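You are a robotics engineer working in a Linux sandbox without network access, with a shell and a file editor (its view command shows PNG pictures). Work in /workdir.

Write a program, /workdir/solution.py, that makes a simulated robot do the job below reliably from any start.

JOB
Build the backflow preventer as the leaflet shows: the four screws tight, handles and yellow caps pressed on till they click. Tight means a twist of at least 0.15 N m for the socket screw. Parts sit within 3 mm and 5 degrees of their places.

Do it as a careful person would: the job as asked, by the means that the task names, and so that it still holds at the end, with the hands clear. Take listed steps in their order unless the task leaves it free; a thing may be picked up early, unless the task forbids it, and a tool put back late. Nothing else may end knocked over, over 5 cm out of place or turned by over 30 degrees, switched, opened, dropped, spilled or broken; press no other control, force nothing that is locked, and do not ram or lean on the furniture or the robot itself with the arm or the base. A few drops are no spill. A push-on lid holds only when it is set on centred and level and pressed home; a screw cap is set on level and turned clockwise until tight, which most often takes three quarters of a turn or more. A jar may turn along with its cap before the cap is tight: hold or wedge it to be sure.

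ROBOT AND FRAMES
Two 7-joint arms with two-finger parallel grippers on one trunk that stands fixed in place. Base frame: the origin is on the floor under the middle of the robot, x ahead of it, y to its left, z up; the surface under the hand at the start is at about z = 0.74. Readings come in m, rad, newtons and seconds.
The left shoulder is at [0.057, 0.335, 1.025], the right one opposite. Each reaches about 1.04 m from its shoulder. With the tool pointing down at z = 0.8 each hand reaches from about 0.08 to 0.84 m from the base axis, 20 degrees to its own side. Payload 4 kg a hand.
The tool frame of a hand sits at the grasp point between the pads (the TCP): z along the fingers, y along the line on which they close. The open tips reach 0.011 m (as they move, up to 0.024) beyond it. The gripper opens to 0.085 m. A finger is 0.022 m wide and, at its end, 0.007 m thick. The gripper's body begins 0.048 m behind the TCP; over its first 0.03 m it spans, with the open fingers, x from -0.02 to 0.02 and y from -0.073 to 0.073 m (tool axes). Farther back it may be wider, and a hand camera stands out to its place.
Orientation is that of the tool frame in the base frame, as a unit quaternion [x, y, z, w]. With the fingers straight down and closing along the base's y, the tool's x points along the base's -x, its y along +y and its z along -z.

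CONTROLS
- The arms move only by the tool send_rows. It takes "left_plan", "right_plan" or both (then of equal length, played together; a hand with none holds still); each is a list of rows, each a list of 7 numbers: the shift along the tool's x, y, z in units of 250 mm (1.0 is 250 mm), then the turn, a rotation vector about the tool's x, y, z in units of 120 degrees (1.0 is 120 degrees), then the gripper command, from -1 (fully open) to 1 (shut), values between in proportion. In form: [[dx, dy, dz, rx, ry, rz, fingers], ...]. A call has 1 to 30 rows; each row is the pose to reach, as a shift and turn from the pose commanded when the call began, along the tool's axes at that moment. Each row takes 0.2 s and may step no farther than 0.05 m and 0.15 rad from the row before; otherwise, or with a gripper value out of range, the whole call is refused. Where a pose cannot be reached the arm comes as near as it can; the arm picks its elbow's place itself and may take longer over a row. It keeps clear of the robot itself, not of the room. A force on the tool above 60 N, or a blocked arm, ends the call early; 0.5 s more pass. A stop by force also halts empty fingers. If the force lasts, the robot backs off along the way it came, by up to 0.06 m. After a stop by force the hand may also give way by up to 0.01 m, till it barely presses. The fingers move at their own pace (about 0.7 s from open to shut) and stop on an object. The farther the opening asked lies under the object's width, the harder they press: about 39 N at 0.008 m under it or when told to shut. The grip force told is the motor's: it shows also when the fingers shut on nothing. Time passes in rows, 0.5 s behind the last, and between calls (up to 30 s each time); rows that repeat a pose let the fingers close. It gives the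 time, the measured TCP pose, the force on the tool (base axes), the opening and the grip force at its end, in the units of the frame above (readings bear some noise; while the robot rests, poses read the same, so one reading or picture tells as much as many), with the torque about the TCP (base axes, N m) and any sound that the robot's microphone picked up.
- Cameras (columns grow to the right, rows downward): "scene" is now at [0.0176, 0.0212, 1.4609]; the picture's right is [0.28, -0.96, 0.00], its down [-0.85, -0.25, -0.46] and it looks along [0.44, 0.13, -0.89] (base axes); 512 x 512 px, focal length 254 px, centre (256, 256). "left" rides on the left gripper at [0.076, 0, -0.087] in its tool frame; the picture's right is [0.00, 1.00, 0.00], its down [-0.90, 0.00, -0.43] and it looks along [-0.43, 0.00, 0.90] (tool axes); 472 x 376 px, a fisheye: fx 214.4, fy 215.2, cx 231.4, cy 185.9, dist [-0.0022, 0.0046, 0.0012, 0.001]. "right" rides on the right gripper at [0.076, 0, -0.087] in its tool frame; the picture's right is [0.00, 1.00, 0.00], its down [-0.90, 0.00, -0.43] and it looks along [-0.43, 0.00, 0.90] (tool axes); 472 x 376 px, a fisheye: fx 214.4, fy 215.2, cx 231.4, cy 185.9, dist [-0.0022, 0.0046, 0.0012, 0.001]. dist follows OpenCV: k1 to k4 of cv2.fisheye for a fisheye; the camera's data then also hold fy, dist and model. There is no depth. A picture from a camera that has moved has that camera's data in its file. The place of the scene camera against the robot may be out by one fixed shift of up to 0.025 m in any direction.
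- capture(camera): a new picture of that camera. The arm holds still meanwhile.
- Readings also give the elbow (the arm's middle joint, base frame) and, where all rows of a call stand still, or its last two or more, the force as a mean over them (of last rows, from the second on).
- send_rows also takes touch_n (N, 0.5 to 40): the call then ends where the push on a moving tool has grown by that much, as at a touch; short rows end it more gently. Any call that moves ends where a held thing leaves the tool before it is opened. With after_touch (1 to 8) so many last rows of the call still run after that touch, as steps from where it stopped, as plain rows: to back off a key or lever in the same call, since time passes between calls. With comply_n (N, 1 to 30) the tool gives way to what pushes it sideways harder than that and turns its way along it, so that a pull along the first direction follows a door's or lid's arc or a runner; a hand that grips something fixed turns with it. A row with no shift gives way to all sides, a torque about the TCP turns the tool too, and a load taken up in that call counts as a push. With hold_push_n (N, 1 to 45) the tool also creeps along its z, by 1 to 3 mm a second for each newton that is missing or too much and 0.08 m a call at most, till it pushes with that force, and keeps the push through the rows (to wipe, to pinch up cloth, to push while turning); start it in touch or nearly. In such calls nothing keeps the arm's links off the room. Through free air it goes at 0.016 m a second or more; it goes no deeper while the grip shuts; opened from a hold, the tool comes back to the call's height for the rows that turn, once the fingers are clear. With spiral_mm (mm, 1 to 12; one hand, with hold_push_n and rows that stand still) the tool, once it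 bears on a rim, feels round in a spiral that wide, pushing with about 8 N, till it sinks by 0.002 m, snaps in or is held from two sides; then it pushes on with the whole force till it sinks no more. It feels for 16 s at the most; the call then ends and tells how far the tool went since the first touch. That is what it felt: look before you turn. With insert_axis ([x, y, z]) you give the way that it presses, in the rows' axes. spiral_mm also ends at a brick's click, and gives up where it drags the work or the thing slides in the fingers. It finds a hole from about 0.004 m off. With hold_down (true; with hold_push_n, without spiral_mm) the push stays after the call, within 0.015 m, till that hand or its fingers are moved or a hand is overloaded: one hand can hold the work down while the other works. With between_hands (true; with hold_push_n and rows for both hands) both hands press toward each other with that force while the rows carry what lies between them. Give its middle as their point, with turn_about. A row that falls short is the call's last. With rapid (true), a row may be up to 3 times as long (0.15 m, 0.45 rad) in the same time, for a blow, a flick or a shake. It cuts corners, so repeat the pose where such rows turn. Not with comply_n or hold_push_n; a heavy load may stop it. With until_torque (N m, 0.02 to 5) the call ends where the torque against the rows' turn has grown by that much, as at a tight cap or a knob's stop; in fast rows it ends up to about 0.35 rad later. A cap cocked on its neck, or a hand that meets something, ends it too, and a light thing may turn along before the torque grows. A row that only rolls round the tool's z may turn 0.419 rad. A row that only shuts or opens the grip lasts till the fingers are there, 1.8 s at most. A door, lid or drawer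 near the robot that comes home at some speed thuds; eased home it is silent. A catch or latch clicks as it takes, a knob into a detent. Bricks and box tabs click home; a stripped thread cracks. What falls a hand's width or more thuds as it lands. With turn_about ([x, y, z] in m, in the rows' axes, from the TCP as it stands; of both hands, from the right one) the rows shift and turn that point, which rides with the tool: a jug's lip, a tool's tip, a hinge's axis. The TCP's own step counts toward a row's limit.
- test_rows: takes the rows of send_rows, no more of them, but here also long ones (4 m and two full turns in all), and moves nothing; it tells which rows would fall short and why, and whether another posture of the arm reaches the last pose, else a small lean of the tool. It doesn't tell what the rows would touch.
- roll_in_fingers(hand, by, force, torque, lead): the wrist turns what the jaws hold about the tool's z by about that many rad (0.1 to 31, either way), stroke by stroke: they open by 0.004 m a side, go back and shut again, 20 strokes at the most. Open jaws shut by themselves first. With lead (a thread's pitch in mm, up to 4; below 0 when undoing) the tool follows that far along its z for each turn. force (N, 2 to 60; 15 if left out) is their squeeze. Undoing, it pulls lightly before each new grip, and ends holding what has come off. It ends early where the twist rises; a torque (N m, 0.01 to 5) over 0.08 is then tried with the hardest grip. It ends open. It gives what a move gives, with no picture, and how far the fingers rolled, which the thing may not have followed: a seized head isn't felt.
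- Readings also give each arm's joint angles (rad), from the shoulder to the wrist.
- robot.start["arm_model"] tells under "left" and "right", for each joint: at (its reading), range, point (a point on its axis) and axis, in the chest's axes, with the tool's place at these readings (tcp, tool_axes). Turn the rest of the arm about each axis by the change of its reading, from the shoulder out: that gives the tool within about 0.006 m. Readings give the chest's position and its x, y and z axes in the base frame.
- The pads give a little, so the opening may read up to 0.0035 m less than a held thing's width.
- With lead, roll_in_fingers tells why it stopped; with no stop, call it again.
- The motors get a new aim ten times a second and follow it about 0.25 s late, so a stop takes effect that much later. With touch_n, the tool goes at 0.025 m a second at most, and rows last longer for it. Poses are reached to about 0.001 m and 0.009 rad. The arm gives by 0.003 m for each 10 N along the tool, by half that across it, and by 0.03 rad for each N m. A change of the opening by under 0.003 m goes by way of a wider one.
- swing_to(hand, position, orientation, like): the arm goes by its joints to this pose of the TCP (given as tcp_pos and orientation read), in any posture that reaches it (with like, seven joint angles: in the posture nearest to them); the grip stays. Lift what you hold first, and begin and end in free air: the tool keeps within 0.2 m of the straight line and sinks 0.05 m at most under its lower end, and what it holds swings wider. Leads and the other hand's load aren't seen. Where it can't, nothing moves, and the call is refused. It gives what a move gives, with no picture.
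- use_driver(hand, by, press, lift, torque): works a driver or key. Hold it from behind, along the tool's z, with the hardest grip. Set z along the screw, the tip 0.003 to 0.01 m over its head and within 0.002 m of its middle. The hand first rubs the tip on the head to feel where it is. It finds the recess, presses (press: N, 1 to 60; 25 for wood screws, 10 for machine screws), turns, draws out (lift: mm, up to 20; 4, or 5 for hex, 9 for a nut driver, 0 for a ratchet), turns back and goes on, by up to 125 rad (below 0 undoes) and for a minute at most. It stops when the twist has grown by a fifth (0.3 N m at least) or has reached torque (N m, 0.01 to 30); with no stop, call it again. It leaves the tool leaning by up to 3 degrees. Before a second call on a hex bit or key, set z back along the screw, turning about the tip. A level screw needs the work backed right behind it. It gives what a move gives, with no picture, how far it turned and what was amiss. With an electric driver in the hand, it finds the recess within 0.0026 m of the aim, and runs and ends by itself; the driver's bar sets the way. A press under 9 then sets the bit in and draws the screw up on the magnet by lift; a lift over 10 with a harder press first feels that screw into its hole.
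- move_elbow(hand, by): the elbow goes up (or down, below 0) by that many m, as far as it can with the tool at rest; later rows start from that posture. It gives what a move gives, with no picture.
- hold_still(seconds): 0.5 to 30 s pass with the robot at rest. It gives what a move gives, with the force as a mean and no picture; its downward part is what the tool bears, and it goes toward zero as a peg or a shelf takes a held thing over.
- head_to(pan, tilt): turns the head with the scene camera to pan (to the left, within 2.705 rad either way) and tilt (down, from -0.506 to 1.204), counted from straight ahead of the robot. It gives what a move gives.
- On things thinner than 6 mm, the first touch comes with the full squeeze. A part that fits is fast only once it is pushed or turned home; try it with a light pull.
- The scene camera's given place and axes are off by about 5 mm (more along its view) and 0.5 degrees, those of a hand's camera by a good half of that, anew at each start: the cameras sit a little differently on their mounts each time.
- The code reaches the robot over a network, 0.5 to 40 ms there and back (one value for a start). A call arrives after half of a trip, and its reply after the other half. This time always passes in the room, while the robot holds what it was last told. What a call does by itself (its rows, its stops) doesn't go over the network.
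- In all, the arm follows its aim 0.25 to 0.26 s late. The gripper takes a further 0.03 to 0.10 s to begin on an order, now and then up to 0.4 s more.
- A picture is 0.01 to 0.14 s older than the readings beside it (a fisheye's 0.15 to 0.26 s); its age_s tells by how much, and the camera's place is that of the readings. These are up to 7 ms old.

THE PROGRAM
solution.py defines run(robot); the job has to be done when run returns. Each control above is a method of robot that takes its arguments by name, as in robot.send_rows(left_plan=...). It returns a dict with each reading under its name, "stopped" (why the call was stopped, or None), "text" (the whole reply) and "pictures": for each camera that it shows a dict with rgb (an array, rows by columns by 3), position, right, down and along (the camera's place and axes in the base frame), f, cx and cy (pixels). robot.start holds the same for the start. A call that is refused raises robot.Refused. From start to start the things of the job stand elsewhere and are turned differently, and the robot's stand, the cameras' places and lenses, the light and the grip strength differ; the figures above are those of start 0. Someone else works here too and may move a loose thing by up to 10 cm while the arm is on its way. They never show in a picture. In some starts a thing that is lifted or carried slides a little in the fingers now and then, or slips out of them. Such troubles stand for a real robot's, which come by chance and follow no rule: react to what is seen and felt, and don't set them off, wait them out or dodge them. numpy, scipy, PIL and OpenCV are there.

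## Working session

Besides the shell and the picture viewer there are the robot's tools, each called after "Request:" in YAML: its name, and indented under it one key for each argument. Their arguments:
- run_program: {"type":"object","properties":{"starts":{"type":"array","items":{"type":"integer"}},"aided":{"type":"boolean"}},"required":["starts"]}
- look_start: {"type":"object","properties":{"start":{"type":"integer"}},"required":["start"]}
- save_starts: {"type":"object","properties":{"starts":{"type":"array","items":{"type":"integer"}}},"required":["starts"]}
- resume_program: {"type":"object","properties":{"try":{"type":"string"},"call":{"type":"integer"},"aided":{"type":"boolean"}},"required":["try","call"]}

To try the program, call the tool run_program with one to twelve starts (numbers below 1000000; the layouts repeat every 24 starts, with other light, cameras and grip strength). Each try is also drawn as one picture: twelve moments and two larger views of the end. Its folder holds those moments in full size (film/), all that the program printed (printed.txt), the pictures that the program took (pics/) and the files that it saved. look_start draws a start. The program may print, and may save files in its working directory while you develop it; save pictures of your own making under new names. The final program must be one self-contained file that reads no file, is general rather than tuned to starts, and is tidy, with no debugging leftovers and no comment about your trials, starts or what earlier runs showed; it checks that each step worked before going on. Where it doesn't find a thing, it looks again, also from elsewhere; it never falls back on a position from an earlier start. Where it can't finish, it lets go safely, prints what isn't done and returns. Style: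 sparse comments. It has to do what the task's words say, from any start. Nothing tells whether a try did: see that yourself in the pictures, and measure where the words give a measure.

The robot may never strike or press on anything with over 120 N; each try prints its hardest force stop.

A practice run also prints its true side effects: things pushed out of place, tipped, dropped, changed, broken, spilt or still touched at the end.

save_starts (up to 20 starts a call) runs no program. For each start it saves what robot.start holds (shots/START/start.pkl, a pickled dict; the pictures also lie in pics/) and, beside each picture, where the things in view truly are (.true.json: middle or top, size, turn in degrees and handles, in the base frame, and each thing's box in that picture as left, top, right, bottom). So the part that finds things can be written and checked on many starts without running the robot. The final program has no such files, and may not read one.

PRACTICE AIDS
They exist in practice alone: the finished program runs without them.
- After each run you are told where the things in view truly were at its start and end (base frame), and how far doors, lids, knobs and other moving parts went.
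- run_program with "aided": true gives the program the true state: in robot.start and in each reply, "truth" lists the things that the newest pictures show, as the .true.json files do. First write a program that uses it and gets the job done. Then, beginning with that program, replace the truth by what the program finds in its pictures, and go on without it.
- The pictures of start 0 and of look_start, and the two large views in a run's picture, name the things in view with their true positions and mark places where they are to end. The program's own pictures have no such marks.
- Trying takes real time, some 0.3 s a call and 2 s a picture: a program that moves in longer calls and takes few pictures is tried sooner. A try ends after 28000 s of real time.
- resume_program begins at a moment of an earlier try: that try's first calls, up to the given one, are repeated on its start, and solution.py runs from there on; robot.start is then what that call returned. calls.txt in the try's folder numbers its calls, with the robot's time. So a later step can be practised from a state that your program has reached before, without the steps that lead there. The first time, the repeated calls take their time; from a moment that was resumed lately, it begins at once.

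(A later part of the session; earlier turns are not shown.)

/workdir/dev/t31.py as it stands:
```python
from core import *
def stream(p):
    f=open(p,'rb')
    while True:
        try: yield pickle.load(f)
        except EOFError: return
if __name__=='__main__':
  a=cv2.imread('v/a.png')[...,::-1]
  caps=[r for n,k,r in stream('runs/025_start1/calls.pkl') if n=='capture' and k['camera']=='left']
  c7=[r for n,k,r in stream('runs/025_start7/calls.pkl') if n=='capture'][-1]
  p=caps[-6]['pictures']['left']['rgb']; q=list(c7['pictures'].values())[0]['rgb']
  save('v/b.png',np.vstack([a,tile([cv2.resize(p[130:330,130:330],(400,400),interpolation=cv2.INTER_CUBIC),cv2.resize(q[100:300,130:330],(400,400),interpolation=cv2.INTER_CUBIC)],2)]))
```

```bash
cd /workdir && cat src/e_finding.py
```

```text
# ---------------------------------------------------------------- finding the bench

AREA = 260, 420


def ramp(value, low, high):
    return np.clip((value - low) / (high - low), 0, 1)


def tints(image, white):
    """Log colour channels against the white of the picture."""
    logs = np.log(np.maximum(image, 0) + 12) - np.log(white + 12)
    return logs[..., 0], logs[..., 1], logs[..., 2]


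def find_body(view):
    """The body's rough pose in a picture of the head camera, and how well the brass fits it."""
    grid = plane(at(600, 0, TABLE + 45), 600, 700, 4)
    image, seen = view.flatten(grid)
    red, green, blue = tints(image, view.white)
    brass = (ramp(red - blue, 0.3, 0.65) * ramp(green - blue, 0.1, 0.3) * ramp(red - green, 0, 0.1) * seen)
    best = (-1, None)
    for yaw in np.radians(np.arange(-88, 89, 2)):
        x, y, _ = np.moveaxis(np.abs(plane(at(yaw=-yaw), 200, 200, 4)), -1, 0)
        body = ((x < 16) & (y < 170)) | ((x < 28) & (y < 69))
        beside = (x > 26) & (x < 55) & (y < 190) & ~body
        score = cv2.filter2D(brass, -1, body / body.sum() - 0.7 * beside / beside.sum(),
                             borderType=cv2.BORDER_CONSTANT)
        cell = np.unravel_index(score.argmax(), score.shape)
        if score[cell] > best[0]:
            best = score[cell], at(*grid[cell][:2], TABLE + FLANGE_HEIGHT, yaw) @ at(12, 0)
    return best


def find_flange(views, guess):
    grid = plane(guess, 110, 150, 1.5)
    fields = [(edge_field(image, 1.3) * seen, seen) for image, seen in (view.flatten(grid) for view in views)]
    field = sum(f for f, _ in fields) / np.maximum(sum(seen for _, seen in fields), 2)
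    points, tangents = FLANGE.outline(1e4 * UP)
    best = (-1, None)
    for yaw in np.radians(np.arange(-10, 11, 2)):
        score = edge_match(field, apply(at(yaw=yaw), points), apply(at(yaw=yaw), tangents), 1.5)
        cell = np.unravel_index(score.argmax(), score.shape)
        if score[cell] > best[0]:
            best = score[cell], at(*grid[cell], heading(guess) + yaw)
    return best


def calibrate(views, body, mount, spread):
    """Fits a camera's mount and the body's pose to the flange together."""
    numbers = fit(views, FLANGE, lambda n: body @ at(*n[:4]), [*spread, 3, 3, 3, 0.006, 0.006, 0.006],
                  (6, 4, 3, 2, 1.5, 1.5), mount=mount)
    return body @ at(*numbers[:4])


def find_leaflet(views, body):
    """The leaflet is the leaning plane behind the body on which the views' print coincides."""
    prints = []
    for view in views:
        grey = np.log(view.rgb.mean(2) + 12)
        detail = ndimage.gaussian_filter(grey, 2, (0, 1))
        prints.append(view.free * detail / np.sqrt(ndimage.gaussian_filter(detail ** 2, 6) + 0.0002))
    sheet = plane(spin(y=LEAFLET_LEAN - PI / 2) @ at(85, -20), 70, 190, 5)

    def foot(away, yaw):
        return body @ at(away, 0, -FLANGE_HEIGHT, yaw)

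    def match(trial):
        samples = [view.sample(view.project(apply(foot(*trial), sheet)), p) for view, p in zip(views, prints)]
        return np.mean(sum(samples) ** 2 - sum(s ** 2 for s in samples))

    away, yaw = max(product(range(25, 220, 6), np.arange(-0.5, 0.51, 0.04)), key=match)
    return foot(*max(product(away + np.arange(-4, 5, 2), yaw + np.arange(-0.03, 0.031, 0.015)), key=match))


def find_clutter(views, area):
    """Points above the grey table that look coloured from all sides: blocks, tubes and tools."""
    coloured = [(np.ptp(tints(view.rgb, view.white), axis=0) > 0.38).astype(np.float32) for view in views]
    cloud = []
    for height in range(4, 140, 10):
        grid = plane(area @ at(z=height), *AREA, 4)
        votes = seen_by = 0
        for view, mask in zip(views, coloured):
            pixels = view.project(grid)
            seen = view.sample(pixels, view.free) > 0.9
            votes, seen_by = votes + seen * (view.sample(pixels, mask) > 0.5), seen_by + seen
        cloud.append(grid[(seen_by >= 3) & (votes >= 0.8 * seen_by)])
    return np.vstack(cloud)


# ---------------------------------------------------------------- finding the parts

def redness(red, green, blue):
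    return ramp(red - green, 0.1, 0.4) * ramp(blue - green, -0.45, -0.25)


def yellowness(red, green, blue):
    return ramp(np.minimum(red, green) - blue, 0.15, 0.5) * ramp(green - red, -0.4, -0.25)


def orangeness(red, green, blue):
    return ramp(red - green, 0.05, 0.25) * ramp(green - blue, 0.15, 0.35)


def blueness(red, green, blue):
    return ramp(blue - red, 0.25, 0.55)


def greenness(red, green, blue):
    return ramp(green - np.maximum(red, blue), 0.04, 0.15)


def greyness(red, green, blue):
    return ramp(np.maximum(np.abs(red - blue), np.abs(red - green)), 0.5, 0.3)


def paleness(red, green, blue):
    return greyness(red, green, blue) * ramp(green, -1.2, -0.7)


def darkness(red, green, blue):
    return greyness(red, green, blue) * ramp(green, -0.2, -0.6)


def around(radius, z):
    return [(radius * math.cos(a), radius * math.sin(a), z) for a in np.arange(8) * PI / 4]


def plate_spots(z):
    return [(x, y, z) for x in (-22, 22) for y in (-42, 0, 42)] + [(0, y, z) for y in (-62, -48, 48, 62)]


@dataclass(eq=False)
class Grip:
    width: float
    pose: np.ndarray    # of the tool, on the upright part
    cost: float
    plain: bool


def grips(width, tip, low, high, twists=(0,), cost=0, aside=(0,)):
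    """Grips with the fingertips at height tip and the pads between low and high: tilted, shifted and twisted."""
    pad = [(x, 0, -z) for x in np.arange(-10.75, 11, 0.5) for z in np.arange(0.25, 30, 0.5)]
    found = []
    for tilt in (0, -0.15, 0.15, -0.25, -0.3, 0.3, -0.45, 0.45, -0.6, 0.6, -0.75, -0.95, -1.15):
        tips = tool((0, 0, max(tip, low + 11 * abs(math.sin(tilt)))), 0, tilt)
        x, _, z = apply(tips, pad).T
        covered = x[z < high]
        for shift, twist, far in product((0, -5, 5, -9, 9), twists, aside):
            offset = shift - covered.mean()
            if np.sum(np.abs(covered + offset) < 1) >= min(24, 5 * (high - low)):
                pose = at(yaw=twist) @ shifted(tips, (offset + far, 0, 0)) @ at(z=-fingertip(width))
                found.append(Grip(width, pose, cost + 7 * abs(tilt) + (shift / 4) ** 2 + 3 * abs(twist) + abs(far) / 4,
                                  not (shift or twist or far or tilt == -0.25 or tilt < -0.7)))
    return found


def side_grips(kind, width, patch, half_x, half_z):
    """Grips from all round on two opposite patches of a toppled part. The y of their frame runs between them."""
    spots = list(product(np.linspace(-half_x, half_x, 5), [0], np.linspace(-half_z, half_z, 15)))
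    tilts = [PI / 2] if kind.round and abs(patch[2, 1]) > 0.5 else np.arange(-15, 17) * PI / 16
    found = []
    for tilt, across, deep in product(tilts, (0, -3, 3, -6, 6, -8.5, 8.5), (-0.5, 1.5, 3, 5)):
        tips = tool((0, 0, 0), 0, tilt) @ at(across, 0, deep)
        x, _, z = apply(inverse(tips), spots).T
        inset = np.minimum(11 - np.abs(x), -z)
        share, pose = np.mean(inset > 1), patch @ tips @ at(z=-fingertip(width))
        if share > 0.25 and inset.max() > 2.8 \
                and hand_shape(width + 2).signed_distance(apply(inverse(pose), kind.points)).min() > 0:
            found.append(Grip(width, pose, 9 - 3 * share + 1.5 * max(5 - inset.max(), 0), False))
    return found


def sides(width, z, half_height, half_width=0, yaw=0):
    return width, at(z=z, yaw=yaw), half_width, half_height


def ends(length, half_width):
    return length, at(z=length / 2) @ spin(x=PI / 2), half_width, half_width


@dataclass(eq=False)
class Kind:
    name: str
    shape: Shape
    colour: object
    spots: list         # where its colour shows
    level: float        # height of its clearest rim
    grips: list = ()
    places: list = ()   # on the body
    home: float = 0.0   # height of its foot there
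    entry: float = 0.0  # lift at which it meets its counterpart
    hover: float = 0.0  # lift at which it is clear of the body
    rest: float = 0.0   # height of its foot on the bench
    falls: list = ()    # other ways to rest: tilt, and height of the clearest edges
    patches: list = ()  # where it can be gripped then
    round: bool = True
    clicks: bool = False

    def __post_init__(self):
        self.spots, self.points = np.array(self.spots, float), self.shape.surface()
        self.plain_grips = [grip for grip in self.grips if grip.plain]
        self.middle = self.points[:, 2].max() / 2 * UP
        self.stances = [(at(z=self.rest), self.rest + self.level)]
        for tilt, level in self.falls:
            pose = spin(y=tilt) @ frame(-self.middle)
            self.stances.append((shifted(pose, -self.shape.lowest(pose) * UP), level))

    @cached_property
    def side_grips(self):
        return [grip for patch in self.patches for grip in side_grips(self, *patch)]

    @cached_property
    def turns(self):
        """The turns about its axis under which a grip stays the same."""
        return [at(yaw=yaw) for yaw in (np.arange(24) * PI / 12 if self.round else (PI / 2, -PI / 2))]

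    def tinted(self, image, white):
        """How much each pixel has this colour. Glare pales it, and a burnt-out pixel may be yellow."""
        channels = np.array(tints(image, white))
        boosted = channels + 2.5 * ramp(image.max(-1), 190, 235) * (channels - channels.mean(0))
        burnt = (self.colour is yellowness) * 0.6 * ramp(np.minimum(image[..., 0], image[..., 1]), 240, 252)
        return np.max([self.colour(*channels), self.colour(*boosted), burnt], 0)


KINDS = {kind.name: kind for kind in (
    Kind("seat", SEAT, paleness, around(12, 19.5), 19.5, grips(31, 11.5, 11, 19.5), BORES, -10, 10, 22,
         falls=[(PI / 2, 17)], patches=[sides(31, 9.7, 9.7), ends(19.5, 11)]),
    Kind("poppet", POPPET, redness, around(10.5, 15.2) + around(3, 31.8), 15.2, grips(14.8, 19, 17, 31.8),
         BORES, -2, 11.5, 15, falls=[(1.16, 14), (1.9, 11), (PI, 19)],
         patches=[sides(26, 13.8, 1.4), ends(31.8, 5)]),
    Kind("gasket", GASKET, greenness, plate_spots(3.2), 3.2,
         grips(55.8, -1.5, -6, 3.2) + grips(55.8, 0.9, 0.9, 3.2, cost=5, aside=(0, -20, 20))
         + grips(18.8, 0.9, 0.9, 3.2, (PI / 2,))[:1], [(0, 0)], 0, 9.5, 34, rest=18, falls=[(0, 3.2)], round=False),
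    Kind("cover", COVER, darkness, plate_spots(7), 7, grips(56, 2, 1.3, 7, aside=(0, -16, 16)),
         [(0, 0)], 3, 6.5, 31, round=False),
    Kind("screw", SCREW, paleness, around(5, 33), 33, grips(13, 24.5, 21, 33), SCREW_HOLES, -1, 17.3, 21,
         falls=[(1.45, 6), (PI, 7.7)], patches=[sides(13, 29.1, 3.8), sides(8, 11, 10), ends(33, 2.8)]),
    Kind("handle", HANDLE, blueness, around(5, 18) + [(0, y, 16.5) for y in (-22, -15, 15, 22)], 16.5,
         grips(18, 5, 2, 18, (0, -0.3, 0.3)) + grips(52.8, 11.5, 9, 16.5, (PI / 2,)), STEMS, -3, 10, 14,
         falls=[(PI / 2, 11), (PI, 16)], patches=[sides(52.8, 9.4, 7, 2.5, PI / 2), ends(18.3, 6)],
         round=False, clicks=True),
    Kind("cap", CAP, yellowness, around(5, 15.6) + around(4, 4)[::2], 15.6, grips(16, 5, 2, 15.6), COCKS, -3, 10, 14,
         falls=[(PI / 2, 9), (PI, 15.6)], patches=[sides(16, 7.8, 7.8), ends(15.6, 5)], clicks=True))}
BLOCK = Kind("key in its block", KEY_IN_BLOCK, orangeness, [(x, y, 121.5) for x in (-36, -12, 12, 36) for y in (-4, 4)],
             121.5, round=False)
KEY = Kind("key", Shape([disc(3.3, 0, 84), disc(7, 84, 100), slab(48, 8, 100, 116)]), None, [], 116,
           entry=32, hover=40, round=False)


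@dataclass(eq=False)
class Part:
    kind: Kind
    pose: np.ndarray
    examined: bool = False

    @property
    def middle(self):
        return apply(self.pose, self.kind.middle)

    @property
    def top(self):
        points = self.points
        highest = points[points[:, 2] > points[:, 2].max() - 0.5]
        return np.array([*(highest.min(0) + highest.max(0))[:2] / 2, points[:, 2].max()])

    @property
    def upright(self):
        return self.pose[2, 2] > 0.97 or not self.kind.patches

    @property
    def points(self):
        return apply(self.pose, self.kind.points)

    @property
    def spots(self):
        return apply(self.pose, self.kind.spots)

    @property
    def placed(self):
        return self.kind.shape, self.pose

    def overlaps(self, other):
        """Whether the middle of one lies over or under the other."""
        return any(a.kind.shape.signed_distance(apply(inverse(a.pose), b.middle + np.arange(-40, 41)[:, None] * UP)).min()
                   < 3 for a, b in ((self, other), (other, self)))

    def sits_at(self, place, slack=1.0):
        error = inverse(place) @ self.pose
        off = apply(error, self.kind.middle) - self.kind.middle
        skew = 0 if self.kind.round else abs(wrapped(2 * heading(error))) / 2
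        return (math.hypot(*off[:2]) + 50 * skew < slack * (1.5 if self.kind.round else 0.9)
                and abs(off[2]) < 2 * slack and error[2, 2] > math.cos(0.07 * slack))


def sharpness(view, point):
    """How much a view counts for a thing at this point: near and steep views count most."""
    way = view.eye - point
    span = np.linalg.norm(way, axis=-1)
    return (200 / np.maximum(span, 170)) ** 2 * (way[..., 2] / span) ** 2


def likeness(views, kind, pose, others=()):
    """From 0 to 1: how well the views show this part at this pose; and how much they could tell."""
    edges = colour = weights = 0
    for view in views:
        points, tangents = view.outline(kind.shape, pose, others)
        spots = view.project(apply(pose, kind.spots))
        if len(points) < 12:
            continue
        shown = view.inside(spots)
        weight = sharpness(view, pose[:3, 3]) * shown.mean() * len(points)
        edges += weight * view.agreement(*view.trace(pose, points, tangents)).mean()
        colour += weight * (kind.tinted(view.sample(spots), view.white) * shown).sum() / max(shown.sum(), 1)
        weights += weight
    return (max(edges, 0) / weights * ramp(colour / weights, 0.15, 0.7) if weights else 0), weights


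@dataclass(eq=False)
class Sighting(Part):
    score: float = 0.0
    weight: float = 0.0     # how many edges it explains, and how sharply


def clearest(views, kind, pose):
    middle, top = apply(pose, [kind.middle, kind.level * UP])
    return sorted(views, key=lambda view: -sharpness(view, middle) * view.shows(top))[:5]


def snapped(views, kind, pose, others):
    """Of the poses near this one on its level, the one whose edges agree best with the views."""
    middle, steps, merit = apply(pose, kind.middle), np.linspace(-4.5, 4.5, 7), 0
    trials = np.array([at(*middle + (x, y, 0), yaw) @ frame(-middle) @ pose
                       for x, y, yaw in product(steps, steps, (0, -0.2, 0.2, -0.4, 0.4))])
    axes = trials[:, :3, :3].transpose(0, 2, 1)
    for view in clearest(views, kind, pose):
        points, tangents = (values[::2] for values in view.outline(kind.shape, pose, others))
        if len(points):
            edges = view.trace(np.eye(4), points @ axes + trials[:, None, :3, 3], tangents @ axes)
            merit = merit + sharpness(view, middle) * view.agreement(*edges).sum(1)
    return trials[np.argmax(merit)]


def refine(views, kind, pose, reaches=(3, 2, 1.5), others=(), free=0.0):
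    """Fits a part's pose to the views: on its level, or with free also in height and tilt."""
    middle, views = apply(pose, kind.middle), clearest(views, kind, pose)

    def place(numbers):
        return shifted(turned(pose, middle, numbers[3:6]), numbers[:3]) @ at(yaw=numbers[6])

    spread = [5, 5, 5 * free, 0.2 * free, 0.2 * free, 0.15 * (lean(pose) > 0.1), 0.1 * (not kind.round)]
    fitted = place(fit(views, kind.shape, place, spread, reaches, others))
    return Sighting(kind, fitted, False, *likeness(views, kind, fitted, others))


def change(view, earlier, grid):
    """From 0 to 1 on a grid: where a view differs from an earlier one."""
    (now, seen), (then, seen_then) = view.flatten(grid), earlier.flatten(grid)
    both = seen & seen_then
    ratio = ndimage.gaussian_filter(np.log((np.maximum(now, 0) + 25) / (np.maximum(then, 0) + 25)), (1, 1, 0))
    ratio -= np.median(ratio[both], 0) if both.any() else 0
    return ndimage.maximum_filter(np.where(both, ramp(np.abs(ratio).max(2), 0.1, 0.25), 1), 3)


def overlay(views, before, kind, grid):
    """The new edges and the part's colour on a level grid, averaged over the views."""
    field = colour = total = np.zeros(grid.shape[:2])
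    for view, earlier in zip_longest(views, before):
        image, seen = view.flatten(grid)
        weight = ndimage.binary_erosion(seen, iterations=2) * sharpness(view, grid)
        field = field + weight * edge_field(image, 1.0) * (change(view, earlier, grid) if earlier else 1)
        colour, total = colour + weight * kind.tinted(image, view.white), total + weight
    return field / (total + 0.05), (colour / (total + 0.01)).astype(np.float32)


def propose(views, kind, stance, level, area, half_x, half_y, count, before=(), step=1.5):
    """The likeliest poses of a part that rests in this stance on a level area and was not there before."""
    grid = plane(area @ at(z=level), half_x, half_y, step)
    field, colour = overlay(views, before, kind, grid)
    points, tangents = kind.shape.outline(apply(inverse(stance), 1e4 * UP))
    points, tangents, spots = apply(stance, points), tangents @ stance[:3, :3].T, apply(stance, kind.spots)
    lying = lean(stance) > 0.1
    near = np.abs(points[:, 2] - level) < (8 if lying else 2.5)
    spots = spots[(spots[:, 2] > level - 1) | (stance[2, 2] < 0.99)]
    yaws = np.arange(0, 2 * PI if lying else 0.01 if kind.round else PI, 3.0 / np.abs(points[:, :2]).max())
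    scores = []
    for yaw in yaws:
        turn = at(yaw=yaw)
        tinted = cv2.filter2D(colour, -1, stencil(apply(turn, spots), 1, step).real.astype(np.float32))
        scores.append(edge_match(field, apply(turn, points[near]), apply(turn, tangents[near]), step)
                      * ramp(tinted, 0.1, 0.7))
    best, turns = np.max(scores, 0), np.argmax(scores, 0)
    peaks = np.argwhere((best == ndimage.maximum_filter(best, 9)) & (best > 0.1))
    poses = [at(*grid[row, column][:2], area[2, 3], heading(area) + yaws[turns[row, column]])
             for row, column in sorted(peaks, key=lambda cell: -best[tuple(cell)])[:count]]
    return [pose @ at(yaw=turn) @ stance for pose in poses for turn in ((0, PI) if lying else (0,))]


def distinct(sightings, known=()):
    """The sightings, best first, that lie apart from the known parts and from better ones."""
    chosen = []
    for sighting in sightings:
        if not any(sighting.overlaps(other) for other in [*known, *chosen]):
            chosen.append(sighting)
    return chosen


def find_standing(views, kinds, area):
    """The parts of these kinds that stand on the bench, best first."""
    found = [refine(views, kind, pose) for kind in kinds
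             for pose in propose(views, kind, *kind.stances[0], area, *AREA, 3 * len(kind.places) + 2)]
    globals()['FOUND'] = [(p.score, p) for p in found]  #D
    return sorted((part for part in found if part.score > 0.28), key=lambda part: -part.score)


def hollowness(views, part, built):
    """From -1 to 1: whether the foot of a handle or cap shows a dark socket, and its top none."""
    votes = weights = 0
    for view, (z, side) in product(views, ((0, -1), (2 * part.kind.middle[2], 1))):
        way = apply(inverse(part.pose), view.eye) - z * UP
        facing = side * way[2] / np.linalg.norm(way)
        spots = apply(part.pose, around(1.5, z) + around(3, z) + around(6.3, z))
        pixels = view.project(spots)
        if facing > 0.3 and view.sample(pixels, view.free).mean() > 0.8 and hidden(spots, view.eye, built) < 0.1:
            light = np.log(np.maximum(view.sample(pixels).sum(1), 0) + 30)
            dark = ramp(np.median(light[16:]) - np.median(light[:16]), 0.05, 0.3)
            votes, weights = votes + facing * side * (0.4 - dark), weights + facing
    return votes / (0.6 * weights + 0.2)


def hidden(points, eye, things):
    """The share of the points that the things cover."""
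    return np.any([shape.hides(apply(inverse(pose), points), apply(inverse(pose), eye)) for shape, pose in things],
                  0).mean()


def plausibility(views, part, table, built):
    """About 1 if the part has room and support at its pose, the views can tell, and it is the likely way round."""
    points = part.points[::2]
    gaps = np.min([shape.clearance(apply(inverse(pose), points)) for shape, pose in built], 0)
    room = ramp(np.mean(gaps < -1), 0.3, 0.08) * ramp(points[:, 2].min() - table, -4, -1)
    shown = room and ramp(np.mean([hidden(part.spots, view.eye, built) for view in views]), 1, 0.6)
    support = 1 - 0.2 * ramp(min(gaps.min(), points[:, 2].min() - table), 2, 5)
    way_round = 1 - 0.15 * (part.pose[2, 2] < -0.8)
    if shown and part.kind.clicks:
        way_round = way_round ** 2 + 0.3 * hollowness(views, part, built)
    return room * shown * support * way_round


def find_lying(views, before, kind, areas, others, free, count, plausible):
    """Sightings of a part in any stance on any of the areas (pose and half sizes), less what the views before show."""
    def old(pose):
        return likeness([view for view in before if view.shows(apply(pose, kind.middle))], kind, pose, others)[0]

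    def best(poses, count):
        poses = [snapped(views, kind, pose, others) if lean(pose) > 0.1 else pose
                 for pose in poses if plausible(Part(kind, shifted(pose, 5 * free * UP)))]
        return sorted(poses, key=lambda pose: 0.5 * old(pose) - likeness(views, kind, pose, others)[0])[:count]

    found = []
    for stance in kind.stances:
        poses = best([pose for area, *size in areas for pose in propose(views, kind, *stance, area, *size, count, before)], 4)
        turns = [yaw * PI / 6 * UP for yaw in range(1, 12) if lean(stance[0]) > 0.1] + around(0.45, 0) * free
        poses += best([turned(pose, apply(pose, kind.middle), turn) for pose in poses[:2] for turn in turns], 3)
        found += [refine(views, kind, pose, (4, 3, 2, 1.5), others, free) for pose in poses]
    for part in found:
        part.score = (part.score - 0.8 * old(part.pose)) * plausible(part)
    return [part for part in found if part.score > 0.12]


def settled(pose, kind, table):
    """The pose set straight if it nearly is, else turned about its axis till its y is level, as the fingers need."""
    middle = apply(pose, kind.middle)
    if lean(pose) < 0.1 and abs(kind.shape.lowest(pose) - table) < 2.5:
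        pose = turned(pose, middle, np.cross(pose[:3, 2], UP) * np.sign(pose[2, 2]))
        return shifted(pose, (table - kind.shape.lowest(pose)) * UP)
    if lean(pose) > (0.01 if kind.round else 0.8):
        return pose @ at(yaw=wrapped(2 * math.atan2(pose[2, 1], pose[2, 0])) / 2)
    return pose


def find_slide(view, hand, load):
    """The held part's pose in the hand if the view shows that it has slid, else None."""
    shape, offset = (KEY_BAR, BAR_ON_KEY) if load.part.kind is KEY else (load.part.kind.shape, np.eye(4))
    pads = (fingertip(load.width) - 5) * UP

    def slid(x, z, turn):
        return shifted(turned(load.held, pads, (0, turn, 0)), (x, 0, z))

    def match(numbers):
        pose = hand @ slid(*numbers) @ offset
        points, tangents = view.outline(shape, pose)
        return view.agreement(*view.trace(pose, points, tangents)).mean() if len(points) > 12 else 0

    def settle(start, spread, reaches):
        return start + fit([view], shape, lambda n: hand @ slid(*start + n) @ offset, spread, reaches)

    def worth(numbers):
        return match(numbers) - 0.0015 * (numbers[0] ** 2 + numbers[1] ** 2) - 0.3 * numbers[2] ** 2

    starts = [np.array([0.82 * shift, 0.58 * shift, turn]) for shift in np.arange(-5, 5.1, 1.25)
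              for turn in np.arange(-0.36, 0.37, 0.09)]
    best = max((settle(start, [0.5, 0.5, 0.05], (2, 1.5)) for start in sorted(starts, key=worth)[-4:]), key=worth)
    still = max((np.array([0.82 * shift, 0.58 * shift, turn]) for shift in (-0.8, -0.4, 0, 0.4, 0.8)
                 for turn in (-0.04, 0, 0.04)), key=match)
    log('   in hand', load.part.kind.name, best * (1, 1, 57.3), 'match %.2f worth %.2f still %.2f' % (match(best), worth(best), match(still)))  #D
    globals()['SLIDE'] = best, worth(best), match(still), slid(*best)  #D
    return slid(*best) if worth(best) > max(match(still) + 0.08, 0.3) else None
```

```bash
cd /workdir && sed -n 252,272p src/g_job.py; cat dev/debug.py; cat dev/w2.py; cat dev/lg2.sh; ls runs 2>/dev/null | head -3; ls
```

```text
            if able:
                arm = current if current in able else max(able, key=lambda a: a.spare_reach(poses[a]))
                return arm, poses[arm]
        raise Failed("a screw is out of reach")

    def key_hold(self, key, screws):
        """The arm and the tool's pose on the key that reach it and all these screws."""
        options = []
        for arm, tilt in product(self.arms, (0, 0.15, 0.3, 0.45, 0.6)):
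            hold = tool((0, 0, 108), 0, -tilt) @ at(z=-6)
            facing = at(yaw=PI * (math.cos(heading(key) - arm.azimuth(key[:3, 3])) > 0))
            poses = [key @ facing @ at(z=lift) @ hold for lift in (0, 50)]
            poses += [key_on(arm, screw) @ at(z=lift, yaw=side * KEY_STROKE / 2) @ hold
                      for screw in screws for side in (-1, 0, 1) for lift in (0, 18)]
            options.append(Option(posture_cost(arm, poses) + 4 * tilt, arm, facing @ hold, 16, 18))
        option = cheapest(options)
        if option.cost == math.inf:
            raise Failed("no hand can take the key to the screws")
        return option




import pickle, time, traceback, builtins
np.set_printoptions(precision=2, suppress=True, linewidth=170)
_LOGF = open('log.txt', 'w')
_CLOCK = [0.0, 0]; _T0 = time.time()
def log(*a):
    builtins.print('%6.1f #%d' % tuple(_CLOCK), *a, *['@%d' % (time.time() - _T0)] * (a[0] in ('PLAN', 'SIGHTING', 'EXAMINED', 'TROUBLE', 'HEAD', 'KEY')), file=_LOGF, flush=True)
def extra(rep):
    return ' | '.join(l for l in rep['text'].split('\n') if l and not l.startswith(('time','left_','right_','chest','head','left joints','right joints')))
class Spy:
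    def __init__(s, robot):
        s.r = robot; s.start = robot.start; s.Refused = robot.Refused; s.f = open('calls.pkl', 'wb')
        pickle.dump(('start', {}, robot.start), s.f)
    def __getattr__(s, name):
        def call(**kw):
            try: rep = getattr(s.r, name)(**kw)
            except s.Refused as e:
                log('REFUSED', name, e); pickle.dump((name, kw, str(e)), s.f); s.f.flush(); raise
            _CLOCK[0] = rep.get('time', _CLOCK[0]); _CLOCK[1] += 1
            pickle.dump((name, kw, rep), s.f); s.f.flush()
            if name != 'capture':
                side = kw.get('hand') or ('left' if 'left_plan' in kw else 'right')
                if side + '_tcp_pos' in rep:
                    opts = {k: v for k, v in kw.items() if 'plan' not in k and k not in ('hand', 'position', 'orientation', 'like')}
                    log('    .', name, side[0], len(kw.get(side + '_plan', ())), opts or '', np.array(rep[side + '_tcp_pos']) * 1000, 'gap %.1f' % (rep[side + '_finger_gap'] * 1000),
                        'grip', rep[side + '_grip_force'], 'F', rep[side + '_ft_force'], 'T', rep[side + '_ft_torque'], 'q', np.array(rep[side + '_joint angles']), extra(rep)[:600])
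            else: log('    . capture', kw['camera'])
            return rep
        return call
_run = run
def run(robot):
    try: _run(Spy(robot))
    except BaseException:
        log(traceback.format_exc()); raise
def true_screw(job, screw):
    rep = job.robot.capture(camera=job.arm.side)
    for t in rep.get('truth', ()):
        if t['name'] == 'socket screw' and np.linalg.norm(np.array(t['centre'][:2]) * 1000 - screw.pose[:2, 3]) < 8:
            return t['yaw'], t['centre'][2]
_NAMES = {'check seat':'seat','check poppet':'poppet','cover gasket':'gasket','domed cover':'cover','socket screw':'screw','wing handle':'handle','test cap':'cap'}
def truth(job, rough):
    rep = job.robot.capture(camera=job.arm.side)
    ts = [t for t in rep.get('truth', ()) if _NAMES.get(t['name']) == rough.kind.name]
    t = min(ts, key=lambda t: np.linalg.norm(np.array(t['centre']) * 1000 - rough.middle), default=None)
    return t and 'TRUE %s' % {k: v for k, v in t.items() if k not in ('name', 'box', 'handles')}
# cache the survey result of a run
from runs import *
from t23 import R
import os
def survey(run):
    f=f'/workdir/cache/{run}.pkl'; b,ms=mounts(run); st=next(stream(f'/workdir/runs/{run}/calls.pkl'))[2]
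    t0=float([x for x in open(f'/workdir/runs/{run}/log.txt') if 'calibrated' in x][0].split()[0])
    if not os.path.exists(f):
        V=shots(run,0,t0+0.1)[1]; V=V[:15]+V[-1:]
        lf=find_leaflet(V[3:8],b); B=Bench(Job(R(st)).arms,b,lf)
        for l in open(f'/workdir/runs/{run}/log.txt'):
            m=re.search(r'found (.*) [-0-9.]+ \[(.*)\] (-?\d+)',l)
            if m and float(l.split()[0])<=t0+0.1: B.loose.append(Part(KINDS.get(m.group(1),BLOCK),at(*map(float,m.group(2).split()),np.radians(float(m.group(3))))))
        B.map_clutter(V); pickle.dump((lf,[(p.kind.name,p.pose) for p in B.loose],B.clutter,B.unseen),open(f,'wb'))
    lf,loose,cl,un=pickle.load(open(f,'rb')); B=Bench(Job(R(st)).arms,b,lf)
    B.loose=[Part(KINDS.get(n,BLOCK),p) for n,p in loose]; B.clutter,B.unseen=cl,un; B.t0=t0
    return B
def state(run,t,before=False):
    B=survey(run); cur=None; b=B.body
    if before: B.before=[v.without([p.placed for p in B.loose]) for v in shots(run,0,B.t0)[1][:8]]
    for l in open(f'/workdir/runs/{run}/log.txt'):
        if not l.strip() or not re.match(r' *[0-9.]+ #',l) or float(l.split()[0])>=t-0.01: continue
        m=re.search(r'PLAN (\w+) .*\+\d+ \[(.*)\] -> (\[(.*)\]|None)',l)
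        if m:
            src=b@at(*map(float,m.group(2).split())); B.loose=[p for p in B.loose if not(p.kind.name==m.group(1) and distance(p.pose,src)<8)]
            if m.group(4): cur=Part(KINDS[m.group(1)],b@at(*map(float,m.group(4).split())))
        if ' DONE' in l and cur: B.fitted.append(cur); cur=None
    return B
if __name__=='__main__':
    os.makedirs('/workdir/cache',exist_ok=True)
    for r in sys.argv[1:]: B=survey(r); print(r,len(B.loose),len(B.clutter),flush=True)
grep -v '    \. ' runs/$1/log.txt | grep -v '   found\|   push\| body \| flange \|calibrated\|   sightings' | sed -e "s/array(\[ */[/g" -e "s/\])/]/g" -e "s/'size': \[[^]]*\], //" -e "s/'foot_top_z.*//" -e "s/'centre': //" -e "s/  */ /g" -e "s/ #[0-9]*//" | cut -c1-${2:-170}
003_start5
004_start0
005_start0
__pycache__
cache
dev
o1.txt
o2.txt
pics
runs
shots
solution.py
src
start0
v
w1.png
w2.png
```

```bash
cd /workdir && cat dev/mkdrop.py; cat dev/k1.py; cat dev/runs.py; ls runs | tr '\n' ' ' | cut -c1-3000; du -sh runs; df -h /workdir | tail -1
```

```text
import pickle,sys,json
# usage: mkdrop.py '{start: "seat*,poppet*", ...}'   (* = drop once, ! = the cornered one, T = tighten)
plan=eval(sys.argv[1]); table=[]
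for s,todo in plan.items():
    st=pickle.load(open(f'/workdir/shots/{s}/start.pkl','rb')); table.append((list(st['left_tcp_pos'])+list(st['right_tcp_pos']),todo,s))
open('/workdir/dev/drop.py','w').write('''

TABLE_ = %r
SEED_ = %s
_send = Arm.send
DROP = [None]
def send(self, rows, **options):
    if self.load and DROP[0] is not None:
        if DROP[0] < len(rows) and not options:
            k, DROP[0], load, self.load = DROP[0], None, self.load, None
            self.command, shut = float(1 - 2 * (load.width + 8) / OPEN), self.command
            plan = [[*map(float, row), shut if i < k else self.command] for i, row in enumerate(rows[:k + 3])]
            self.call(self.robot.send_rows, **{self.side + "_plan": plan})
            log('DROPPED', load.part.kind.name, (self.pose @ load.held)[:3, 3])
            self.fingers(load.width + 8)
            raise Failed('dropped')
        DROP[0] = max(DROP[0] - len(rows), 0)
    _send(self, rows, **options)
Arm.send = send
def build(self):
    here = np.array(list(self.robot.start['left_tcp_pos']) + list(self.robot.start['right_tcp_pos']))
    _, todo, s = min(TABLE_, key=lambda t: np.linalg.norm(here - t[0]))
    rng = np.random.default_rng(s + SEED_)
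    self.survey()
    for item in todo.split(','):
        try:
            if item == 'T': self.tighten(); continue
            kind = KINDS[item.strip('*!')]
            if '!' in item:
                part = min(self.bench.stock(kind), key=lambda p: distance(p.pose, self.bench.table))
                self.bench.fitted += [Part(kind, p) for p in self.bench.open_places(kind)[1:]]
                self.bench.loose = [p for p in self.bench.loose if p is part or p.kind is not kind]
            DROP[0] = int(rng.integers(3, 21)) if '*' in item else None
            log('ITEM', item, DROP[0])
            self.persist(self.fit_next, kind, tries=3)
            log('DONE', item)
        except Failed as trouble:
            log('GAVE UP', item, trouble); print('GAVE UP', item, trouble)
        if _CLOCK[0] > %s: break
Job.build = build
'''%(table,sys.argv[2],sys.argv[3]))
from runs import *
import os
def keyshots():
    if os.path.exists('cache/key.pkl'): return pickle.load(open('cache/key.pkl','rb'))
    out=[]
    for run in ['028_start%d'%s for s in (37,38,44,45)]+['026_start%d'%s for s in (12,13,15,16,17,19,21,23,24,26,33,34)]:
        L=open(f'runs/{run}/log.txt').read()
        if ' KEY ' not in L: continue
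        t0=float(re.search(r'([0-9.]+) #\d+ KEY',L).group(1)); b,V=shots(run,t0)
        for v in V:
            T=[x for x in v.truth if x['name']=='tee hex key']
            if 13<v.gap<18 and T and np.linalg.norm(np.array(T[0]['centre'])*1000-v.tool[:3,3])<90:
                out.append((run,v.t,dict(rgb=v.rgb.astype(np.uint8)),v.__dict__.copy(),T[0]))
                out[-1][3].pop('blockers')
    pickle.dump(out,open('cache/key.pkl','wb')); return out
def mk(d):
    v=View.__new__(View); v.__dict__.update(d); v.blockers=[(Shape(jaws(v.gap)),v.tool)]; return v
if __name__=='__main__':
    for run,t,_,d,T in keyshots():
        print(run,t,'lean %.1f'%np.degrees(lean(d['tool'])),apply(inverse(d['tool']),np.array(T['centre'])*1000).round(1),T['tilt'],T['size'],T.get('foot_top_z'))
from t31 import *
import re
def mounts(run):
    l=[x for x in open(f'/workdir/runs/{run}/log.txt') if 'calibrated' in x][0]
    g=[np.array(a.split(),float) for a in re.findall(r'\[([^\]]*)\]',l)]; yaw=float(re.search(r'\] ([-0-9.]+) \[',l).group(1))
    b=at(*g[0][:2],800,np.radians(yaw)); return b,[m/[1,1,1,1e3,1e3,1e3] for m in g[1:]]
def shots(run,t0=0,t1=1e9):
    b,ms=mounts(run); M={}; last=None; out=[]; now=0
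    for n,k,r in stream(f'/workdir/runs/{run}/calls.pkl'):
        if isinstance(r,str): continue
        now=r.get('time',now)
        if 'left_tcp_pos' in r: last=r
        if n=='capture' and k['camera']!='scene':
            sd=k['camera']
            if sd not in M: M[sd]=ms[len(M)]
            if t0<=now<=t1:
                P=frame(1000*np.array(last[sd+'_tcp_pos']),Rotation.from_quat(last[sd+'_orientation']).as_matrix())
                v=hand_view(r['pictures'][sd],P,1000*last[sd+'_finger_gap'],M[sd]); v.t=now; v.tool=P; v.side=sd; v.truth=r.get('truth',()); v.gap=1000*last[sd+'_finger_gap']; out.append(v)
    return b,out
def spot(v,p,half=35,size=200):
    return crop(v,Shape([disc(half,0,1)]),at(*p),size,1.0,dots=False)
003_start5 004_start0 005_start0 006_start0 007_start0 008_start0 009_start0 010_start0 011_start0 012_start0 013_start0 014_start0 015_start0 016_start10 016_start14 016_start18 016_start2 016_start20 016_start22 016_start3 016_start8 017_start0 018_start0 018_start1 018_start10 018_start11 018_start2 018_start3 018_start4 018_start5 018_start6 018_start7 018_start8 018_start9 019_start1 019_start7 019_start9 020_start1 020_start2 020_start7 020_start9 021_start1 022_start1 022_start2 022_start9 023_start1 023_start2 023_start9 024_start1 024_start7 025_start1 025_start7 026_start12 026_start13 026_start15 026_start16 026_start17 026_start19 026_start21 026_start23 026_start24 026_start26 026_start33 026_start34 027_start0 027_start1 027_start10 027_start11 027_start2 027_start3 027_start4 027_start5 027_start6 027_start7 027_start8 027_start9 028_start36 028_start37 028_start38 028_start39 028_start40 028_start41 028_start42 028_start43 028_start44 028_start45 028_start46 028_start47 
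4.5G	runs
/dev/vda        252G  6.3G   75G   8% /
```

```bash
cd /workdir && for s in 37 44 38 45; do echo == $s; bash dev/lg2.sh 028_start$s 150 | grep -n 'KEY\|key\|bar\|by hand\|SLID' | head -24; done
```

```text
== 37
71:1145.4 by hand False (71.0, 0.808)
76:1177.5 by hand False (-149.0, 0.808)
81:1209.8 by hand False (133.0, 0.808)
86:1241.8 by hand False (16.0, 0.808)
87:1241.8 KEY left cost 0.0 tilt 0.00 @2183
89:1254.5 bar [ 1.16 -0.37 -0.71] [637.05 302.57 750. ]
90:1267.5 in hand key [-3.1 0.95 1.1 ] match 0.75 worth 0.73 still 0.72
91:1273.3 key -4.6 -4.7 [ 1.18 -0.2 ] [0.5 0.8 0.7] True 0.22 -0.01
92:1274.7 key tight (68.0, 0.808)
93:1278.8 in hand key [-1.72 -0.02 0.73] match 0.72 worth 0.71 still 0.69
94:1286.8 key 0.1 -1.0 [-0.1 -0.68] [1.2 0.5 0.2] False 1.30 -0.03
95:1296.1 key -1.1 -4.1 [ 0.94 -0.32] [-0.1 0.1 0.1] True 0.78 0.04
96:1297.4 key tight (-153.0, 0.808)
97:1301.5 in hand key [-1.41 0.5 1.85] match 0.73 worth 0.73 still 0.72
98:1307.9 key -4.7 -4.7 [0.71 0.32] [-0.1 0. 0.3] True 0.21 0.01
99:1309.2 key tight (131.0, 0.808)
100:1313.4 in hand key [-2.13 0.44 0.81] match 0.75 worth 0.74 still 0.73
101:1321.3 key -1.1 -4.0 [ 0.27 -0.06] [-0.8 -0.1 -0.4] True 1.01 0.01
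102:1322.6 key tight (13.0, 0.808)
103:1329.5 in hand key [-1.68 0.14 1.99] match 0.73 worth 0.73 still 0.70
== 44
69:1162.1 by hand False (78.0, 0.808)
74:1192.8 by hand False (-44.0, 0.808)
79:1225.2 by hand False (12.0, 0.808)
84:1261.1 by hand False (19.0, 0.808)
85:1261.1 KEY left cost 0.7 tilt 0.15 @2007
87:1268.3 bar [ 1.54 -0.11 -0.08] [641.07 307.24 750. ]
88:1280.5 in hand key [-0.88 -0.19 3.6 ] match 0.70 worth 0.70 still 0.68
89:1288.4 key 0.3 0.1 [-1.71 1.02] [-0.3 -0.5 3.3] False 1.30 0.02
90:1296.7 key -4.6 -4.6 [0.34 0.07] [0.3 0.3 0.6] True 0.23 0.01
91:1298.0 key tight (74.0, 0.808)
92:1301.9 in hand key [-0.25 0.29 5.36] match 0.68 worth 0.68 still 0.70
93:1308.2 key -4.7 -4.7 [ 0.35 -0.25] [ 0. -0.5 2.2] True 0.12 0.01
94:1309.5 key tight (-50.0, 0.808)
95:1313.0 in hand key [ 0. -0.1 5.22] match 0.71 worth 0.71 still 0.71
96:1319.2 key -1.1 -3.7 [ 0.24 -0.37] [-0.3 0.2 -0.6] True 0.36 0.02
97:1320.5 key tight (6.0, 0.808)
98:1324.2 in hand key [-0.72 -0.57 2.71] match 0.73 worth 0.72 still 0.71
99:1332.2 key -1.0 -3.7 [0.28 0.12] [-0.4 -1.1 -0.7] True 1.08 0.01
100:1333.5 key tight (13.0, 0.808)
101:1339.7 in hand key [-1.64 0.63 2.49] match 0.74 worth 0.74 still 0.71
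== 38
86:1369.8 by hand True (-155.0, 0.808)
89:1391.6 by hand True (138.0, 0.808)
94:1427.7 by hand False (-50.0, 0.808)
99:1455.1 by hand True (-86.0, 0.808)
100:1455.1 KEY left cost 0.1 tilt 0.00 @2349
102:1469.4 bar [1.45 0.83 0.62] [601.01 223.24 750. ]
103:1481.6 in hand key [2.48 0.07 9.49] match 0.55 worth 0.53 still 0.45
104:1481.6 SLID
105:1491.0 key -6.6 -7.5 [-0.04 -1.25] [-0.3 -0.5 -0.1] False 1.30 -0.01
106:1501.4 key -6.1 -7.2 [0.08 1. ] [-0.3 1.4 -0.2] False 1.30 0.02
107:1511.8 key -5.6 -6.6 [0.87 0.1 ] [ 0.5 0.4 -1.6] False 1.30 0.0
108:1522.2 key -6.5 -7.3 [-0.64 -0.24] [ 0.1 0.3 -1.1] False 1.30 0.02
109:1532.6 key -5.9 -7.5 [-0.59 -0.06] [ 0.4 -0.2 -0.6] False 1.30 0.0
110:1543.0 key -5.1 -6.7 [-1.14 -0.62] [-0.4 -0.1 -0.9] False 1.30 -0.03
111:1553.4 key -6.0 -6.2 [1.13 0.99] [-0.5 -0.4 -0.7] False 1.30 -0.02
112:1563.8 key -6.3 -6.8 [0.39 0.52] [-0.7 -0.3 -0.5] False 1.30 -0.02
113:1574.2 key -6.5 -8.2 [-0.73 -0.72] [-0.3 0.9 0.9] False 1.30 0.02
114:1584.9 key -6.9 -7.9 [ 0.02 -0.11] [ 0.3 -0.1 -0.8] False 1.30 0.0
115:1595.3 key -5.9 -7.7 [-0.08 -0.11] [ 0.6 1.1 -0.4] False 1.30 -0.01
116:1605.8 key -6.7 -7.9 [-0.32 0.49] [-0.7 -0.1 0.2] False 1.30 -0.03
117:1616.2 key -6.0 -7.2 [-0.11 -0.17] [-1. 0.1 0.6] False 1.30 0.03
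118:1626.6 key -5.4 -7.0 [-0.14 0.6 ] [-0.1 0.3 -0.2] False 1.30 -0.01
119:1637.1 key -6.7 -7.6 [-1.23 -1.05] [-1.9 0.2 3.1] False 1.29 0.03
120:1647.7 key -5.2 -7.0 [-0.56 0.39] [0.5 0.1 0. ] False 1.30 -0.03
== 45
61:1024.9 by hand False (-127.0, 0.808)
65:1047.6 by hand True (-65.0, 0.808)
70:1084.2 by hand False (-3.0, 0.808)
75:1118.5 by hand False (-144.0, 0.808)
76:1118.5 KEY left cost 0.1 tilt 0.00 @1853
78:1125.4 bar [ 2.04 -0.35 -0.44] [577.38 249.32 750. ]
79:1139.9 in hand key [ -0.08 -0.11 -21.89] match 0.54 worth 0.49 still 0.27
80:1139.9 SLID
81:1149.0 key 6.2 5.6 [-0.31 1.13] [ 1.5 0.4 -0.5] False 1.30 0.09
82:1159.6 key -6.0 -6.7 [-0.29 0.33] [ 0. 0.6 -1.3] False 1.30 0.0
83:1170.0 key -6.1 -6.8 [0.59 0.63] [ 0. -0.4 -0.5] False 1.30 0.0
84:1180.5 key -6.3 -8.3 [0.83 0.1 ] [-1.1 -1. -1. ] False 1.30 -0.01
85:1191.0 key -6.5 -7.5 [-1.39 0. ] [-0.5 -0.2 -0.6] False 1.30 0.03
86:1201.6 key -5.2 -6.8 [-0.77 -0.1 ] [ 0.5 0.4 -1. ] False 1.30 0.0
87:1212.1 key -7.7 -8.9 [-0.33 0.96] [-0.2 0.8 -0.2] False 1.30 -0.02
88:1222.5 key -7.3 -9.5 [0.54 0.92] [-0.3 -0.2 -0.9] False 1.30 -0.02
89:1233.2 key -6.1 -6.6 [-0.51 -0.9 ] [-1. 0.5 -1.3] False 1.30 0.0
90:1243.7 key -6.6 -6.9 [-1.23 -0.15] [-0.4 0.8 -0.2] False 1.30 0.02
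91:1254.2 key -7.1 -7.4 [ 0.63 -0.15] [0.7 0. 0.1] False 1.30 0.0
92:1264.6 key -6.4 -6.6 [-0.33 -0.7 ] [-0.2 0.3 -1.4] False 1.30 0.0
93:1275.1 key -6.1 -7.6 [0.84 1.01] [-0.2 -0.2 0.2] False 1.30 0.01
94:1285.5 key -6.2 -8.2 [-0.65 -0.47] [-0.2 -0.2 -1.1] False 1.30 0.04
95:1296.0 key -6.5 -7.7 [0.83 0.34] [ 1. -1. -0.1] False 1.30 -0.01
96:1306.6 key -6.0 -5.9 [-0.71 -0.24] [ 0.7 -0.3 -1.8] False 1.30 0.03
```

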